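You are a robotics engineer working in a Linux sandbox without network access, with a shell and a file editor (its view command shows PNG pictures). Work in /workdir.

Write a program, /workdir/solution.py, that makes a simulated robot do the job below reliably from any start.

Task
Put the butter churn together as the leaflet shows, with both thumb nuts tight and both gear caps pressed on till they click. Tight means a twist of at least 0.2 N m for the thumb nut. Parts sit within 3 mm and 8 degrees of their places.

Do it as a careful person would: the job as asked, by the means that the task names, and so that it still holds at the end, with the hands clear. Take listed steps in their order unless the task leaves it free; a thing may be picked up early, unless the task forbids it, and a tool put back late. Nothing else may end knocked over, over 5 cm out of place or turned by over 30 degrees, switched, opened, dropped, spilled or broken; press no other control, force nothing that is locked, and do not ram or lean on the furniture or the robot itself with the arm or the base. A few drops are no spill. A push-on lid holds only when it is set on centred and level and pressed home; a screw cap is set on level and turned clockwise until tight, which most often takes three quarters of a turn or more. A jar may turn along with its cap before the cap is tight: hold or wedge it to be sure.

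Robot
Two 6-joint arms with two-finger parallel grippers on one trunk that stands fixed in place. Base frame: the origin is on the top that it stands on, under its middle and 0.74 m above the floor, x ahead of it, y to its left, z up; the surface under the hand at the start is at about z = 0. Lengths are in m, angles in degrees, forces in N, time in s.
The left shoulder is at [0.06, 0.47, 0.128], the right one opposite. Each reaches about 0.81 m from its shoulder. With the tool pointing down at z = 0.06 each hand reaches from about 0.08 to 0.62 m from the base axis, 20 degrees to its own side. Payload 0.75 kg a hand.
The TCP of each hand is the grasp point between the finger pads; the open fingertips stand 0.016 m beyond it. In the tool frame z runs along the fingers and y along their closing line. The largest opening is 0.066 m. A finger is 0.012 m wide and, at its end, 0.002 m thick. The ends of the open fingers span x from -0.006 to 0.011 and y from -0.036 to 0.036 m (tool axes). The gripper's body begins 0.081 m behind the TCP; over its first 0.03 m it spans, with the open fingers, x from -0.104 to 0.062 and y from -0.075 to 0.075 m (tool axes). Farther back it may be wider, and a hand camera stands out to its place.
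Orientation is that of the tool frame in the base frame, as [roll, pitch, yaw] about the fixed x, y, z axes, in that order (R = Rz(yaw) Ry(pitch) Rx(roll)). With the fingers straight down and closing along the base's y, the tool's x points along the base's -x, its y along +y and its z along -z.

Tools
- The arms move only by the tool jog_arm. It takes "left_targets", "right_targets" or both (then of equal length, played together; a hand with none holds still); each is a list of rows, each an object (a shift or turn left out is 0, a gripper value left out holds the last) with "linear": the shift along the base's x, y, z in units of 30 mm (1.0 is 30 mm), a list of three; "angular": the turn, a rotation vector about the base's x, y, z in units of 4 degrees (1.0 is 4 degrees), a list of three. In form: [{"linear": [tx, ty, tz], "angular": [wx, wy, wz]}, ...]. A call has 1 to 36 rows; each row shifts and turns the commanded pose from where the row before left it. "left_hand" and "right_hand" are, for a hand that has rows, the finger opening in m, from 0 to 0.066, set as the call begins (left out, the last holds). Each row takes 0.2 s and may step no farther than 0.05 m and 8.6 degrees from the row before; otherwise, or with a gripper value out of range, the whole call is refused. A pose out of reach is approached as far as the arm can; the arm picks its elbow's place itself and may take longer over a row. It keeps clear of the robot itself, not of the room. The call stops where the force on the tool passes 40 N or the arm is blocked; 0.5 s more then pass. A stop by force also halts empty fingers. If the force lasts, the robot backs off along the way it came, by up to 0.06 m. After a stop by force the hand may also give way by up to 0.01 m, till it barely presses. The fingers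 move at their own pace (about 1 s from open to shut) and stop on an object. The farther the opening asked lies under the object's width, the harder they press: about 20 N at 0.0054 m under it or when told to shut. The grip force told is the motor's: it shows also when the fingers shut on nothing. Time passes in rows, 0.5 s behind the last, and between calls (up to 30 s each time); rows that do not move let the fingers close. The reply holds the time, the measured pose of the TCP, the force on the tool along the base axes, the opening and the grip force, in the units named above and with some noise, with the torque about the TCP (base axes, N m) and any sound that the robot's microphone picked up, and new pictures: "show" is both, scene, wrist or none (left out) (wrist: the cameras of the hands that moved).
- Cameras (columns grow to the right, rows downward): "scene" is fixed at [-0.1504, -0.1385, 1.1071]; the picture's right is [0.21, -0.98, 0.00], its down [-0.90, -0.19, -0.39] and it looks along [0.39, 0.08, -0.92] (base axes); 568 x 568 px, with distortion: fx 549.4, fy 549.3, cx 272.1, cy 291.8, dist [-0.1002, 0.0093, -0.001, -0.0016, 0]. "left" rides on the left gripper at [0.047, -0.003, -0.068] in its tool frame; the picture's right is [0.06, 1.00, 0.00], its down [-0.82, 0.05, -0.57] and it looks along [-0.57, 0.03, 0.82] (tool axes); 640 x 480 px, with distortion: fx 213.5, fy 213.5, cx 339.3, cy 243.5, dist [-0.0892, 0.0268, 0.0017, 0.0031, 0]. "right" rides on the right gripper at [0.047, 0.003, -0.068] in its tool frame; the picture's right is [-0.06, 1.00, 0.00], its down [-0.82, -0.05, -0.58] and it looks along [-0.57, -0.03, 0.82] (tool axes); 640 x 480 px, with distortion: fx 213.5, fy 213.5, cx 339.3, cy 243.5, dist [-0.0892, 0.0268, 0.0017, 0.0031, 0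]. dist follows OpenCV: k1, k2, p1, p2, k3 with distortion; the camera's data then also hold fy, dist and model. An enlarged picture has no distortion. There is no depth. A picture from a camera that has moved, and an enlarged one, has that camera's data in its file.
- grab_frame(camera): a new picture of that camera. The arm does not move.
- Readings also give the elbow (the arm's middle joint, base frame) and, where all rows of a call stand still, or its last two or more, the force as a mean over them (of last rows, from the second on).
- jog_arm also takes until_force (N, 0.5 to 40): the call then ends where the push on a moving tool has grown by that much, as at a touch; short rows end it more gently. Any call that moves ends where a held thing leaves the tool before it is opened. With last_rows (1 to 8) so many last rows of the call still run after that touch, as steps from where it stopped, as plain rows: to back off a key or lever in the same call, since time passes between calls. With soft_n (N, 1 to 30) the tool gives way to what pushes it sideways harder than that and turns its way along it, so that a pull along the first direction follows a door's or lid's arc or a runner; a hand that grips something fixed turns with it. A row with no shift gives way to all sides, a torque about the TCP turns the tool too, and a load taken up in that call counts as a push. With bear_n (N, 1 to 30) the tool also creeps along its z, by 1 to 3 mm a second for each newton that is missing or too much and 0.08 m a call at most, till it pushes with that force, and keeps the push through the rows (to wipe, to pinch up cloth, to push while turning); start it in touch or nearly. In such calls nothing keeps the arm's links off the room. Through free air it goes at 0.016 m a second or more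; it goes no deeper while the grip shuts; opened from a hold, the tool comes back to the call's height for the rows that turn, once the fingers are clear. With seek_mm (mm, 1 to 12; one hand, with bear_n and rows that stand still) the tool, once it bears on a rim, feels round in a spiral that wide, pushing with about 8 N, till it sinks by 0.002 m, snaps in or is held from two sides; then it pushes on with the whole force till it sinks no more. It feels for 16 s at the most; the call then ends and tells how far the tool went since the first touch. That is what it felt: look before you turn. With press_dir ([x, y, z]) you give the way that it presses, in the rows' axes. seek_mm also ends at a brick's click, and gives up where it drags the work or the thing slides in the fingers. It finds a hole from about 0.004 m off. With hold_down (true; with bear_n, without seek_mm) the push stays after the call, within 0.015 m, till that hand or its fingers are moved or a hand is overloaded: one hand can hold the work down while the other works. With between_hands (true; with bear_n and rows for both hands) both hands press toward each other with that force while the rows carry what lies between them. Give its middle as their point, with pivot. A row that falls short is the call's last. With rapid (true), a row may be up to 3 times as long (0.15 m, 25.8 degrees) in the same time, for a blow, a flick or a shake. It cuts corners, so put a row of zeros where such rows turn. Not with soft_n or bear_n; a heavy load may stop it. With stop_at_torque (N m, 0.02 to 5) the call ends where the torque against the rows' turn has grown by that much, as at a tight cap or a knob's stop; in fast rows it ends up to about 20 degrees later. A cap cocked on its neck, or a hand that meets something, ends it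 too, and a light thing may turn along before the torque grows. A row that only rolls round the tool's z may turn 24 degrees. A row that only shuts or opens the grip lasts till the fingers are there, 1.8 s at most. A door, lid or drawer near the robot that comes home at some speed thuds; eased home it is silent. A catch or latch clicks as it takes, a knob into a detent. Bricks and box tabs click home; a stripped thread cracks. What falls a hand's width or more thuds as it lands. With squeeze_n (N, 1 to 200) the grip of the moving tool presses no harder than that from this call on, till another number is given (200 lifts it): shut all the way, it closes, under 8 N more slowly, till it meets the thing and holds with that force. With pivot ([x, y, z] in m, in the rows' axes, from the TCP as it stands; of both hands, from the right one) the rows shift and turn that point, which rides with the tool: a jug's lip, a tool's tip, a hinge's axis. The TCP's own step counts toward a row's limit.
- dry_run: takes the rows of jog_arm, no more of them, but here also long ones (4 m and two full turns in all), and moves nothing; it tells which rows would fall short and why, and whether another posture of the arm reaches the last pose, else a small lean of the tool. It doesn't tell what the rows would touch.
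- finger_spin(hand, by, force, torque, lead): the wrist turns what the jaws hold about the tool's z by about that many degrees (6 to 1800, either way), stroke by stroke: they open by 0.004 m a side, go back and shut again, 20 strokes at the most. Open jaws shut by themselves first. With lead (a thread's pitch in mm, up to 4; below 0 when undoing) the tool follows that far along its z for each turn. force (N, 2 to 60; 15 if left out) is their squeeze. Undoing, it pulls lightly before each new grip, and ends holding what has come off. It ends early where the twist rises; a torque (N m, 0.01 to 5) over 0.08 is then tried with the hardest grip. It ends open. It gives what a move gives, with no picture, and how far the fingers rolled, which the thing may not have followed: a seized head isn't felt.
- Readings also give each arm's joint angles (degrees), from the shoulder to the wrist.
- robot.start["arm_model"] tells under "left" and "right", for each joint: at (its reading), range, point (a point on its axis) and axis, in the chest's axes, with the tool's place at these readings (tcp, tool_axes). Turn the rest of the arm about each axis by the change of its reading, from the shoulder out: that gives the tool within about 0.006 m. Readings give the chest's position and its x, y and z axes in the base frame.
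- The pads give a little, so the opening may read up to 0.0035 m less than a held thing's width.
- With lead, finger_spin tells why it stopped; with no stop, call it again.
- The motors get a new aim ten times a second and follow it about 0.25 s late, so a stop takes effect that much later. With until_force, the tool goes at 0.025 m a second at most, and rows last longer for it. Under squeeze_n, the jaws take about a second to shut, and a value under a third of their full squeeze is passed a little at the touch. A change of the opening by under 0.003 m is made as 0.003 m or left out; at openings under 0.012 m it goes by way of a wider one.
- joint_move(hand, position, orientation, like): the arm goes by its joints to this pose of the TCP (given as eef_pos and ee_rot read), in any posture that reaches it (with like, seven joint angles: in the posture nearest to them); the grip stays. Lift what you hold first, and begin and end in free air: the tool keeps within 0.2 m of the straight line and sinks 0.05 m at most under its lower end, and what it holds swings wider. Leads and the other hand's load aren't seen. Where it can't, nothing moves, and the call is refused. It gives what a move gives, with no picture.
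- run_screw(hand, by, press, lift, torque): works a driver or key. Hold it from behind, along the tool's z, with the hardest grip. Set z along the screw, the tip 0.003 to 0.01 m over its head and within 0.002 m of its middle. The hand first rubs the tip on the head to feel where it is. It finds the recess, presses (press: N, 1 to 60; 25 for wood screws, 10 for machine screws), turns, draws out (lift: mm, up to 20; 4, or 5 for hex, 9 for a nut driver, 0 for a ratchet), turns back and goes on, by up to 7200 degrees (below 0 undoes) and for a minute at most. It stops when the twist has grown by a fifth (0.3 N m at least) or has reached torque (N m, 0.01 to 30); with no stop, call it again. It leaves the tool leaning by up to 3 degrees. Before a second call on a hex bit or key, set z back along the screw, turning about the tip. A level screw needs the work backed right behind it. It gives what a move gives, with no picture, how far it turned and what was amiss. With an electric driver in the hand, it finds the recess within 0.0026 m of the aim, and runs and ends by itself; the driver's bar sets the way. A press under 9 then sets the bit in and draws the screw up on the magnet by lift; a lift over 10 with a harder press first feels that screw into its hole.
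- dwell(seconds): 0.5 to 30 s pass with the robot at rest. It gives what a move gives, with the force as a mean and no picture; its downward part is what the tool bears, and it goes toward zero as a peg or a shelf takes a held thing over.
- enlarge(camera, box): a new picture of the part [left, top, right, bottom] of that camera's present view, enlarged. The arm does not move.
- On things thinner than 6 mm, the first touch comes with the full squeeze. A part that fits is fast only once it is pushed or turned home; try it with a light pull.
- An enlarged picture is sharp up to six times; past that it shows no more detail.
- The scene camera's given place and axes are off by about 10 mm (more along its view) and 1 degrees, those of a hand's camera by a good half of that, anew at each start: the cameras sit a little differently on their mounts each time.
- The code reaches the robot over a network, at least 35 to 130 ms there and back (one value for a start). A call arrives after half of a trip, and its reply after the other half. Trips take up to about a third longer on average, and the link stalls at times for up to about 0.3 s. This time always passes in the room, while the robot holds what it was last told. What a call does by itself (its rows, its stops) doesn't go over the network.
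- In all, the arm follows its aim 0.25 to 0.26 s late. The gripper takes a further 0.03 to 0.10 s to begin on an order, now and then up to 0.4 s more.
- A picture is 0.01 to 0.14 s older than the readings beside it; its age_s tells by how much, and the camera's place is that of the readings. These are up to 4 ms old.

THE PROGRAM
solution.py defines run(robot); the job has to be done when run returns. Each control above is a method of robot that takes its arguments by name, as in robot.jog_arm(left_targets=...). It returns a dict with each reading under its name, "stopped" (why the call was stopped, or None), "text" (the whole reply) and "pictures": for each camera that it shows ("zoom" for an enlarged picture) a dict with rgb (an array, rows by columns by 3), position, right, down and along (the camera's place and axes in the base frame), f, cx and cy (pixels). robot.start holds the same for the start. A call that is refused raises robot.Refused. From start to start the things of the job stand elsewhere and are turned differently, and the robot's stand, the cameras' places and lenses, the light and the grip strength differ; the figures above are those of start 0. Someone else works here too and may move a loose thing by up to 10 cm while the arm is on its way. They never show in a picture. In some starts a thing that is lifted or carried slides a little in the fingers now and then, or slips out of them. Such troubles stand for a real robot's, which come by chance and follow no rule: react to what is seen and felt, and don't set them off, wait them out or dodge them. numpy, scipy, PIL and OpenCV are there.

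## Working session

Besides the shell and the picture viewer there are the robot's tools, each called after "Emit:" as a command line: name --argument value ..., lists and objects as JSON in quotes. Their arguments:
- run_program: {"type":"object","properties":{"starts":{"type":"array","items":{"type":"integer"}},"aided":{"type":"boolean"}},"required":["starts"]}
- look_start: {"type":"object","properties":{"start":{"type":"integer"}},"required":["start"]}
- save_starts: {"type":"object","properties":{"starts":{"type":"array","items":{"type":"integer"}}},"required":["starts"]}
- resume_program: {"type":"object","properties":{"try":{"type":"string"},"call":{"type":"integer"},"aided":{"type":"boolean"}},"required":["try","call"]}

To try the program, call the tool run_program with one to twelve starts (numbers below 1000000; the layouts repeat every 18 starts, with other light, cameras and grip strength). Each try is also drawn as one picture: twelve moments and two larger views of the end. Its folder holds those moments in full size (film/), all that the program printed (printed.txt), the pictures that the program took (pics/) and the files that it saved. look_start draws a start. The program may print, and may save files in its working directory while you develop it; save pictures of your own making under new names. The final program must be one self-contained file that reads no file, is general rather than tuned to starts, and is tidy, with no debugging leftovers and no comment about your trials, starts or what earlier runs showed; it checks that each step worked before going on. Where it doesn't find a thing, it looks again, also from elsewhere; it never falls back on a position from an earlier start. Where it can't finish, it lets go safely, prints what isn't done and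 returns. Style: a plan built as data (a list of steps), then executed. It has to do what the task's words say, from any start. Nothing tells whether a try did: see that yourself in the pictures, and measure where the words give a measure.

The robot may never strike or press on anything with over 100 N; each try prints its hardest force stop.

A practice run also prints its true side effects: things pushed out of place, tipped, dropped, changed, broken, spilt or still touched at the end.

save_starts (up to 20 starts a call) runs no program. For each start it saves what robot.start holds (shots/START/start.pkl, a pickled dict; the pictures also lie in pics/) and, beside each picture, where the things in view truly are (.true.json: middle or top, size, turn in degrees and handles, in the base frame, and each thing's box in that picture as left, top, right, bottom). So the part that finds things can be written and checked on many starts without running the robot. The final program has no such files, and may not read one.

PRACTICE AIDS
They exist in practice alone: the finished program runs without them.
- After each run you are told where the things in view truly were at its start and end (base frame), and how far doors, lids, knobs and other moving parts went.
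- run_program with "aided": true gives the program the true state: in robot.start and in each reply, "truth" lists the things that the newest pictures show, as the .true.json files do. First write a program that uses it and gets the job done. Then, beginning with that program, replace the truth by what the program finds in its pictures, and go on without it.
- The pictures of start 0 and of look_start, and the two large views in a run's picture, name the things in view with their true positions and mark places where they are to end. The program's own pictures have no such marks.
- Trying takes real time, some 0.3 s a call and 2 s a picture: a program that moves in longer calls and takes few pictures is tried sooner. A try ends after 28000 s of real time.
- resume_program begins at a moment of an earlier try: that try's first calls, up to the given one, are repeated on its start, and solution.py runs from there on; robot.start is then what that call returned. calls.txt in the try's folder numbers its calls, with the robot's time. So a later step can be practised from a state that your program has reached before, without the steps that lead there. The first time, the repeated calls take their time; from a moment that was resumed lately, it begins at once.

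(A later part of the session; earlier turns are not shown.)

```bash
cd /workdir && ls && wc -l src/* && cat src/00_head.py src/10_shape.py src/20_view.py
```

```text
dev
pics
runs
shots
solution.py
src
start0
tools
   103 src/00_head.py
   184 src/10_shape.py
   211 src/20_view.py
   165 src/30_parts.py
   244 src/40_arm.py
   109 src/50_calibrate.py
   133 src/60_scene.py
   151 src/70_measure.py
   215 src/72_search.py
   147 src/75_ways.py
   156 src/80_hands.py
   232 src/85_steps.py
    81 src/90_job.py
  2131 total
"""Assembles the butter churn as its leaflet shows.

Lengths are in mm and poses are 4 x 4 matrices. Every part has an edge model that is fitted to
enlarged pictures of the hand cameras: where it lies, how it sits in the fingers and whether it
has gone home. The job itself is the list PLAN at the end of the file.
"""
from contextlib import suppress
from copy import copy
from dataclasses import dataclass
from functools import lru_cache
from itertools import combinations, islice, product

import cv2
import numpy as np
from scipy.spatial import ConvexHull
from scipy.spatial.transform import Rotation

cv2.setNumThreads(1)


class Setback(Exception):
    """Something did not go as planned, and the step has to be begun anew."""


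class Lost(Setback):
    """A thing is not where it was thought to be, so the table has to be searched again."""


# ---------------------------------------------------------------- poses

X, Y, Z = np.eye(3)


def unit(v):
    v = np.asarray(v, float)
    return v / np.maximum(np.linalg.norm(v, axis=-1, keepdims=True), 1e-12)


def rotation(vector):
    """The rotation matrix of a rotation vector in radians."""
    return cv2.Rodrigues(np.asarray(vector, float))[0]


def rotation_vector(matrix):
    return Rotation.from_matrix(matrix[:3, :3]).as_rotvec()


def pose(position=(0, 0, 0), axes=None):
    result = np.eye(4)
    result[:3, 3] = position
    if axes is not None:
        result[:3, :3] = axes[:3, :3]
    return result


def shift(x=0.0, y=0.0, z=0.0):
    return pose((x, y, z))


def turn(axis, degrees):
    return pose(axes=rotation(unit(axis) * np.radians(degrees)))


def inverse(frame):
    return pose(-frame[:3, :3].T @ frame[:3, 3], frame[:3, :3].T)


def apply(frame, points):
    return np.asarray(points, float) @ frame[:3, :3].T + frame[:3, 3]


def moved(frame, step):
    """The frame after a step (shift, rotation vector) in its own axes."""
    return frame @ pose(step[:3], rotation(step[3:]))


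def difference(frame, other):
    """The step in the frame's own axes that leads to the other frame."""
    relative = inverse(frame) @ other
    return np.r_[relative[:3, 3], rotation_vector(relative)]


def angle_between(a, b):
    return np.degrees(np.arccos(np.clip(unit(a) @ unit(b), -1, 1)))


def swing(a, b):
    """The smallest turn that takes direction a to direction b."""
    axis = np.cross(a, b)
    return turn(axis if np.linalg.norm(axis) > 1e-9 else X, angle_between(a, b))


def heading(frame):
    return np.degrees(np.arctan2(frame[1, 0] - frame[0, 1], frame[0, 0] + frame[1, 1]))


def wrapped(degrees, period=360.0):
    return (degrees + period / 2) % period - period / 2


def polar(radius, degrees):
    angle = np.radians(degrees)
    return np.stack(np.broadcast_arrays(radius * np.cos(angle), radius * np.sin(angle)), -1)


# ---------------------------------------------------------------- edge models

class Shape:
    """A rigid thing: sample points on its edges, and the solids that may hide them.

    An edge sample holds the centre of its rounding, its tangent, the normals of its two faces,
    the radius of the rounding and a weight. A sample on a round flank has no face normals; the
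    sign of its radius tells which of the two outlines it stands for.
    """

    def __init__(self, spacing):
        self.spacing = spacing
        self.edges = np.zeros((0, 14))
        self.tubes = []
        self.prisms = []

    def _add(self, points, tangents, first, second, radius, weight):
        points, tangents, first, second = np.broadcast_arrays(points, tangents, first, second)
        centres = points - radius * (first + second) / (1 + np.sum(first * second, 1))[:, None]
        rest = np.tile([radius, weight], (len(points), 1))
        if weight > 0:
            self.edges = np.vstack([self.edges, np.hstack([centres, tangents, first, second, rest])])

    def _stations(self, length, least=1):
        count = max(least, int(round(length / self.spacing)))
        return (np.arange(count)[:, None] + 0.5) / count

    def turned(self, outer, inner=(), at=(0, 0), weight=1.0, solid=True):
        """A body of revolution from the bottom up: rows of radius, height[, rounding[, weight]]."""
        outer, inner = ([tuple(row) + (0.0, 1.0)[len(row) - 2:] for row in rows] for rows in (outer, inner))
        core = inner[::-1] or [(0, outer[-1][1], 0, 0), (0, outer[0][1], 0, 0)]
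        profile = np.array(outer + core, float)
        sides = np.roll(profile[:, :2], -1, 0) - profile[:, :2]
        normals = unit(sides[:, ::-1] * [1, -1])
        centre = np.r_[at, 0.0]
        for i, (radius, height, rounding, share) in enumerate(profile):
            around = 360 * self._stations(2 * np.pi * radius, 16)[:, 0]
            out = np.c_[polar(1, around), 0 * around]
            first, second = (out * n[0] + Z * n[1] for n in (normals[i - 1], normals[i]))
            self._add(centre + radius * out + height * Z, np.cross(Z, out), first, second, rounding, share * weight)
        for (r0, z0, *_), (r1, z1, *_) in zip(outer, outer[1:]):
            if z1 - z0 > 2.5 and abs(r1 - r0) < 0.2 * (z1 - z0):
                along = 0.1 + 0.8 * self._stations(z1 - z0, 2)
                for radius in (r0 + r1) / 2 * np.array([1, -1]):
                    self._add(centre + (z0 + along * (z1 - z0)) * Z, Z, 0 * Z, 0 * Z, radius, weight)
        levels = np.unique(profile[:, 1]) if solid else []
        for z0, z1 in zip(levels, levels[1:]):
            ends = [z0 + 1e-6, z1 - 1e-6]
            outside, bore = (np.interp(ends, *np.array(rows)[:, 1::-1].T) for rows in (outer, core[::-1]))
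            self.tubes.append((*at, z0, z1, outside.min(), bore.max()))
        return self

    def prism(self, loops, z0, z1, rounding=0.0, weight=1.0, upright=True, foot=0.5, gap=()):
        """Outlines drawn up from z0 to z1: the outer one counter-clockwise, holes clockwise. A gap
        is a hole without edges of its own."""
        walls = [np.c_[gap, np.roll(gap, -1, 0) - gap]] if len(gap) else []
        for loop in loops:
            start = np.c_[loop, np.zeros(len(loop))]
            sides = np.roll(start, -1, 0) - start
            normals = unit(np.cross(sides, Z))
            walls.append(np.c_[start[:, :2], sides[:, :2]])
            for i, (corner, side, normal) in enumerate(zip(start, sides, normals)):
                length = np.linalg.norm(side)
                along = corner + side * (0.5 + (self._stations(length) - 0.5) * (1 - 2 * rounding / length))
                self._add(along + z1 * Z, unit(side), normal, Z, rounding, weight)
                self._add(along + z0 * Z, unit(side), normal, -Z, rounding, weight * foot)
                if upright and np.cross(normals[i - 1], normal)[2] > 0.5:
                    heights = z0 + (0.1 + 0.8 * self._stations(z1 - z0)) * (z1 - z0)
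                    self._add(corner + heights * Z, Z, normals[i - 1], normal, rounding, weight)
        self.prisms.append((np.vstack(walls), z0, z1, rounding))
        return self

    def wire(self, corners):
        """A line of edges that always shows as an outline."""
        for start, end in zip(np.array(corners[:-1], float), np.array(corners[1:], float)):
            along = 0.05 + 0.9 * self._stations(np.linalg.norm(end - start))
            self._add(start + along * (end - start), unit(end - start), 0 * Z, 0 * Z, 1e-6, 1.0)
        return self

    def joined(self, other, place=np.eye(4), weight=1.0):
        """This shape together with another that stands upright at the given place."""
        both = Shape(self.spacing)
        edges = other.edges.copy()
        edges[:, :12] = (edges[:, :12].reshape(-1, 3) @ place[:3, :3].T).reshape(-1, 12)
        edges[:, :3] += place[:3, 3]
        edges[:, 13] *= weight
        flat, (dx, dy, dz) = place[:2, :2], place[:3, 3]
        both.edges = np.vstack([self.edges, edges[edges[:, 13] > 0]])
        both.tubes = self.tubes + [(*(flat @ [x, y] + [dx, dy]), z0 + dz, z1 + dz, radius, bore)
                                   for x, y, z0, z1, radius, bore in other.tubes]
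        both.prisms = self.prisms + [(np.c_[w[:, :2] @ flat.T + [dx, dy], w[:, 2:] @ flat.T], z0 + dz, z1 + dz, r)
                                     for w, z0, z1, r in other.prisms]
        return both

    def balls(self):
        """Points with radii that stand for the thing when it is an obstacle."""
        slim = self.edges[np.abs(self.edges[:, 12]) < 14]
        _, chosen = np.unique(np.round(slim[:, :3] / 3), axis=0, return_index=True)
        return np.c_[slim[chosen, :3], np.abs(slim[chosen, 12])]

    def hides(self, points, eye):
        """Which of the points lie behind or in a solid, seen from the eye (own frame)."""
        hidden = np.zeros(len(points), bool)
        rays = eye - points
        climb = np.where(np.abs(rays[:, 2]) < 1e-6, 1e-6, rays[:, 2])

        def within(z0, z1):
            ends = np.clip(np.sort((np.array([[z0], [z1]]) - points[:, 2]) / climb, 0), 0, 1)
            which = np.flatnonzero((ends[1] > ends[0]) & ~hidden)
            first, last = (points[which, :2] + end[which, None] * rays[which, :2] for end in ends)
            return which, first, last - first

        for x, y, z0, z1, radius, bore in self.tubes:
            which, start, run = within(z0, z1)
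            start = start - [x, y]
            share = np.clip(-np.sum(start * run, 1) / (np.sum(run * run, 1) + 1e-12), 0, 1)
            nearest = np.linalg.norm(start + share[:, None] * run, axis=1)
            farthest = np.maximum(np.linalg.norm(start, axis=1), np.linalg.norm(start + run, axis=1))
            hidden[which] = (nearest < radius) & (farthest > bore)
        for walls, z0, z1, _ in self.prisms:
            which, start, run = within(z0, z1)
            run = run + 1e-6
            dx, dy = walls[:, 0] - start[:, :1], walls[:, 1] - start[:, 1:]
            across = run[:, :1] * walls[:, 3] - run[:, 1:] * walls[:, 2] + 1e-15
            on_ray = (dx * walls[:, 3] - dy * walls[:, 2]) / across
            on_wall = (dx * run[:, 1:] - dy * run[:, :1]) / across
            crossing = (on_wall >= 0) & (on_wall < 1) & (on_ray > 0)
            hidden[which] = (crossing & (on_ray < 1)).any(1) | (crossing.sum(1) % 2 == 1)
        return hidden

    def outline(self, eye):
        """The edges that show from the eye: points, tangents, outward normals, weights, and
        whether each is a silhouette."""
        centre, tangent, first, second = (self.edges[:, i:i + 3] for i in (0, 3, 6, 9))
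        radius, weight = self.edges[:, 12:].T
        sight = unit(centre - eye)
        side = unit(np.cross(tangent, sight))
        middle = first + second
        flank = ~middle.any(1)
        facing = np.c_[np.sum(first * sight, 1), np.sum(second * sight, 1)] < 0
        contour = flank | (facing[:, 0] != facing[:, 1])
        side *= np.where(flank, np.sign(radius), np.sign(np.sum(side * middle, 1)))[:, None]
        outward = np.where(contour[:, None], side, unit(middle))
        points = centre + np.abs(radius)[:, None] * outward
        weight = weight * np.where(contour, 1.0, np.where(radius > 0.45, 0.15, 0.6))
        shown = np.flatnonzero((flank | facing.any(1)) & (np.abs(np.sum(tangent * sight, 1)) < 0.98))
        clear = points + outward * np.where(flank, 0.2, 0.2 + 0.45 * radius)[:, None]
        shown = shown[~self.hides(clear[shown], eye)]
        return points[shown], tangent[shown], outward[shown], weight[shown], contour[shown]


def rectangle(length, width):
    return np.array([[1, -1], [1, 1], [-1, 1], [-1, -1]]) * [length / 2, width / 2]


def toothed(count, tooth):
    """The outline of a gear; a half tooth is given from the root up as radius and half width."""
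    radius, half = np.array(tooth, float).T
    spread = np.degrees(np.arcsin(half / radius))
    angles = np.arange(count)[:, None] * 360 / count + np.r_[-spread, spread[::-1]]
    return polar(np.r_[radius, radius[::-1]], angles).reshape(-1, 2)


class Hull:
    """The convex solid round some points."""

    def __init__(self, corners):
        self.corners = np.array(list(corners), float)
        self.planes = np.unique(ConvexHull(self.corners).equations.round(6), axis=0)

    def depths(self, points):
        return points @ self.planes[:, :3].T + self.planes[:, 3]

    def distance(self, points):
        return self.depths(points).max(1)

    def hides(self, points, eye):
        here, there = self.depths(points) - 0.4, self.depths(eye) - 0.4
        crossing = here / (here - there + 1e-12)
        enters = np.where(here > 0, np.where(there > 0, 2, crossing), 0).max(1)
        leaves = np.where(there > 0, np.where(here > 0, -1, crossing), 1).min(1)
        return enters < leaves


# ---------------------------------------------------------------- pictures and fitting

class View:
    """One picture with its lens; `frame` is the camera's pose."""

    def __init__(self, picture, frame=None):
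        self.rgb = picture["rgb"]
        self.height, self.width = self.rgb.shape[:2]
        self.focal = np.array([picture["f"], picture.get("fy", picture["f"])])
        self.centre = np.array([picture["cx"], picture["cy"]])
        self.distortion = np.array(picture.get("dist", np.zeros(5)), float)
        axes = np.c_[picture["right"], picture["down"], picture["along"]]
        self.frame = frame if frame is not None else pose(
            np.array(picture["position"]) * 1000, Rotation.from_matrix(axes).as_matrix())
        self.free = np.ones((self.height, self.width), np.uint8)
        self.screens = []
        self.blurs = {}

    def showing(self, image):
        """The same view with another image."""
        other = copy(self)
        other.rgb, other.blurs = image, {}
        return other

    def cover(self, hulls, frame):
        """Marks what those solids hide."""
        for hull in hulls:
            corners = apply(frame, hull.corners)
            points = (corners[:, None] + np.linspace(0, 1, 12)[:, None, None, None] * (corners - corners[:, None])).reshape(-1, 3)
            pixels = self.project(points[unit(points - self.eye) @ self.frame[:3, 2] > 0.35])
            outline = cv2.convexHull(np.clip(pixels, -3000, 3000).astype(np.int32))
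            cv2.fillConvexPoly(self.free, outline, 0)
            cv2.polylines(self.free, [outline], True, 0, 5)

    @property
    def eye(self):
        return self.frame[:3, 3]

    def blurred(self, sigma):
        if sigma not in self.blurs:
            self.blurs[sigma] = cv2.GaussianBlur(self.rgb.astype(np.float32), (0, 0), sigma)
        return self.blurs[sigma]

    def project(self, points):
        local = (np.asarray(points, float) - self.eye) @ self.frame[:3, :3]
        x, y = np.moveaxis(local[..., :2] / np.maximum(local[..., 2:], 1e-3), -1, 0)
        if self.distortion.any():
            k1, k2, p1, p2, k3 = self.distortion
            square = np.minimum(x * x + y * y, 8.0)
            gain = 1 + square * (k1 + square * (k2 + square * k3))
            x, y = (x * gain + 2 * p1 * x * y + p2 * (square + 2 * x * x),
                    y * gain + 2 * p2 * x * y + p1 * (square + 2 * y * y))
        return np.stack([x, y], -1) * self.focal + self.centre

    def rays(self, pixels):
        flat = ((np.asarray(pixels, float) - self.centre) / self.focal).reshape(-1, 1, 2)
        if self.distortion.any():
            flat = cv2.undistortPointsIter(flat, np.eye(3), self.distortion, None, None, (3, 30, 1e-7))
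        return unit(np.c_[flat[:, 0], np.ones(len(flat))]) @ self.frame[:3, :3].T

    def on_level(self, pixel, height):
        ray = self.rays(pixel)[0]
        return self.eye + ray * (height - self.eye[2]) / ray[2]

    def shows(self, points):
        pixels = self.project(points).round()
        inside = np.all((pixels > 3) & (pixels < np.array([self.width, self.height]) - 4), -1)
        inside &= unit(points - self.eye) @ self.frame[:3, 2] > 0.4
        columns, rows = (pixels * inside[:, None]).astype(int).T
        return inside & (self.free[rows, columns] > 0)

    def colours(self, pixels, sigma=1.0):
        grid = np.asarray(pixels, np.float32)
        found = cv2.remap(self.blurred(sigma), grid.reshape(len(grid), -1, 2), None, cv2.INTER_LINEAR,
                          borderMode=cv2.BORDER_REPLICATE)
        return found.reshape(grid.shape[:-1] + (3,))

    def scale(self, point):
        """Pixels for each mm at that point."""
        ray = unit(point - self.eye)
        return np.linalg.norm(self.project(point + unit(np.cross(ray, self.frame[:3, 1]))) - self.project(point))


class Trace:
    """The model's edges in one view, and the picture's edges that lie beside them."""

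    def __init__(self, view, shape, place, screens=(), limit=500):
        self.view = view
        points, tangents, outward, weight, contour = shape.outline(apply(inverse(place), view.eye))
        world = apply(place, points)
        keep = np.flatnonzero(view.shows(world))
        for screen, frame in (*view.screens, *screens):
            back = inverse(frame)
            keep = keep[~screen.hides(apply(back, world[keep]), apply(back, view.eye))]
        if len(keep) > limit:
            keep = keep[np.linspace(0, len(keep) - 1, limit).astype(int)]
        self.points, self.weight, self.contour = points[keep], weight[keep], contour[keep]
        self.pixels = view.project(world[keep])
        self.along = unit(view.project(apply(place, self.points + 0.1 * tangents[keep])) - self.pixels)
        self.normals = self.along[:, ::-1] * [1, -1]
        out = view.project(apply(place, self.points + 0.1 * outward[keep])) - self.pixels
        self.normals *= np.where(np.sum(out * self.normals, 1) < 0, -1, 1)[:, None]
        self.offsets = self.strength = None

    def search(self, reach):
        """Finds the steps in colour across each edge, up to `reach` pixels to both sides."""
        pitch = max(1, int(reach / 7))
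        stations = np.arange(-int(reach / pitch) - 2, int(reach / pitch) + 3) * pitch
        line = self.pixels[:, None] + stations[:, None] * self.normals[:, None]
        sigma = 0.8 * min(pitch, 3)
        profile = sum(self.view.colours(line + k * pitch * self.along[:, None], sigma) for k in (-1.5, 0, 1.5)) / 3
        slope = np.linalg.norm(profile[:, 2:] - profile[:, :-2], axis=2)
        before, here, after = slope[:, :-2], slope[:, 1:-1], slope[:, 2:]
        peak = (here > before) & (here >= after)
        self.offsets = stations[2:-2] + pitch * peak * (after - before) / (2 * (2 * here - before - after) + 1e-6)
        contrast = here / (np.linalg.norm(profile[:, 2:-2], axis=2) + 40)
        self.strength = peak * contrast ** 2 / (contrast ** 2 + 0.05 ** 2) * (0.75 + 0.25 * np.minimum(contrast / 0.3, 1))
        return self

    def pulls(self, place, width):
        """For each sample: how far the picture's edge lies off it, and how surely."""
        drift = np.sum((self.view.project(apply(place, self.points)) - self.pixels) * self.normals, 1)
        gaps = self.offsets - drift[:, None]
        votes = self.strength * np.exp(-0.5 * (gaps / width) ** 2)
        total = votes.sum(1)
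        return np.sum(votes * gaps, 1) / (total + 1e-9), total / (total + 0.15), votes.max(1)

    def jacobian(self, place):
        base = self.view.project(apply(place, self.points))
        slopes = np.stack([np.sum((self.view.project(apply(place, self.points + 0.01 * axis)) - base)
                                  * self.normals, 1) * 100 for axis in (X, Y, Z)], 1)
        return np.c_[slopes, np.cross(self.points, slopes)]


@dataclass
class Fit:
    place: np.ndarray
    score: float
    count: float
    information: np.ndarray


def firmness(across, along, tilt, spin):
    """The information matrix of a guess that is good to so many mm and degrees (own axes)."""
    return np.diag(np.r_[across, across, along, np.radians([tilt, tilt, spin])] ** -2.0)


def fit(views, shape, place, prior, reaches=(14, 7, 4, 3), screens=(), anchor=None):
    """Moves the shape till its edges lie on those of the pictures."""
    anchor = place if anchor is None else anchor
    score, count, information = 0.0, 0.0, np.zeros((6, 6))
    for reach in reaches:
        traces = [Trace(view, shape, place, screens) for view in views]
        traces = [trace.search(reach) for trace in traces if len(trace.points)]
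        if not traces:
            return Fit(place, 0.0, 0.0, np.zeros((6, 6)))
        slopes = np.vstack([trace.jacobian(place) for trace in traces])
        weight = np.concatenate([trace.weight for trace in traces])
        for width in reach * np.array([0.5, 0.45, 0.4, 0.35, 0.3]):
            gaps, trust, best = np.hstack([trace.pulls(place, width) for trace in traces])
            weighted = slopes.T * weight * trust / (4 * width ** 2)
            information = weighted @ slopes
            step = np.linalg.solve(information + prior, weighted @ gaps + prior @ difference(place, anchor))
            place = moved(place, step)
        count = weight.sum()
        score = weight @ best / count
    return Fit(place, score, count, information)


def slide(view, shape, place, reach, screens=(), keep=1):
    """Tries the shape at all shifts across the line of sight, up to `reach` mm; gives the best
    places, each with its score."""
    trace = Trace(view, shape, place, screens, limit=160)
    if len(trace.points) < 8:
        return []
    middle = apply(place, trace.points.mean(0))
    scale = view.scale(middle)
    pitch = int(np.clip(round(np.ptp(trace.pixels, axis=0).max() / 60), 1, 4))
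    span = int(min(reach * scale, 250) / pitch) + 1
    layers = edge_layers(view, pitch, span)
    total = np.zeros((2 * span + 1, 2 * span + 1), np.float32)
    kinds = np.round(np.arctan2(trace.normals[:, 1], trace.normals[:, 0]) / np.pi * len(layers)).astype(int)
    for (u, v), kind, weight in zip(np.round(trace.pixels / pitch).astype(int), kinds, trace.weight):
        total += weight * layers[kind % len(layers)][v:v + 2 * span + 1, u:u + 2 * span + 1]
    total /= trace.weight.sum()
    rows, columns = np.nonzero(total == cv2.dilate(total, np.ones((7, 7))))
    found = []
    for i in np.argsort(-total[rows, columns])[:keep]:
        ray = view.rays(view.project(middle) + (np.array([columns[i], rows[i]]) - span) * pitch)[0]
        offset = view.eye + ray * np.linalg.norm(middle - view.eye) - middle
        found.append((float(total[rows[i], columns[i]]), pose(offset) @ place))
    return found


def edge_layers(view, pitch, border):
    """For eight directions: how clearly the thinned picture has an edge across it nearby."""
    if ("layers", pitch) not in view.blurs:
        image = view.blurred(0.8 * pitch)[::pitch, ::pitch]
        level = np.linalg.norm(image, axis=2) + 40
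        du, dv = (cv2.Sobel(image, cv2.CV_32F, *order, scale=0.25) for order in ((1, 0), (0, 1)))
        uu, vv, uv = (np.sum(a * b, 2) / level ** 2 for a, b in ((du, du), (dv, dv), (du, dv)))
        power = uu + vv
        clarity = power / (power + 0.06 ** 2)
        layers = []
        for c, s in polar(1, np.arange(8) * 22.5).astype(np.float32):
            layer = clarity * ((c * c * uu + 2 * c * s * uv + s * s * vv) / (power + 1e-9)) ** 4
            layers.append(cv2.GaussianBlur(layer, (0, 0), 0.8) - 0.5 * cv2.blur(layer, (15, 15)))
        view.blurs["layers", pitch] = layers
    return [np.pad(layer, border + 1)[1:, 1:] for layer in view.blurs["layers", pitch]]
```

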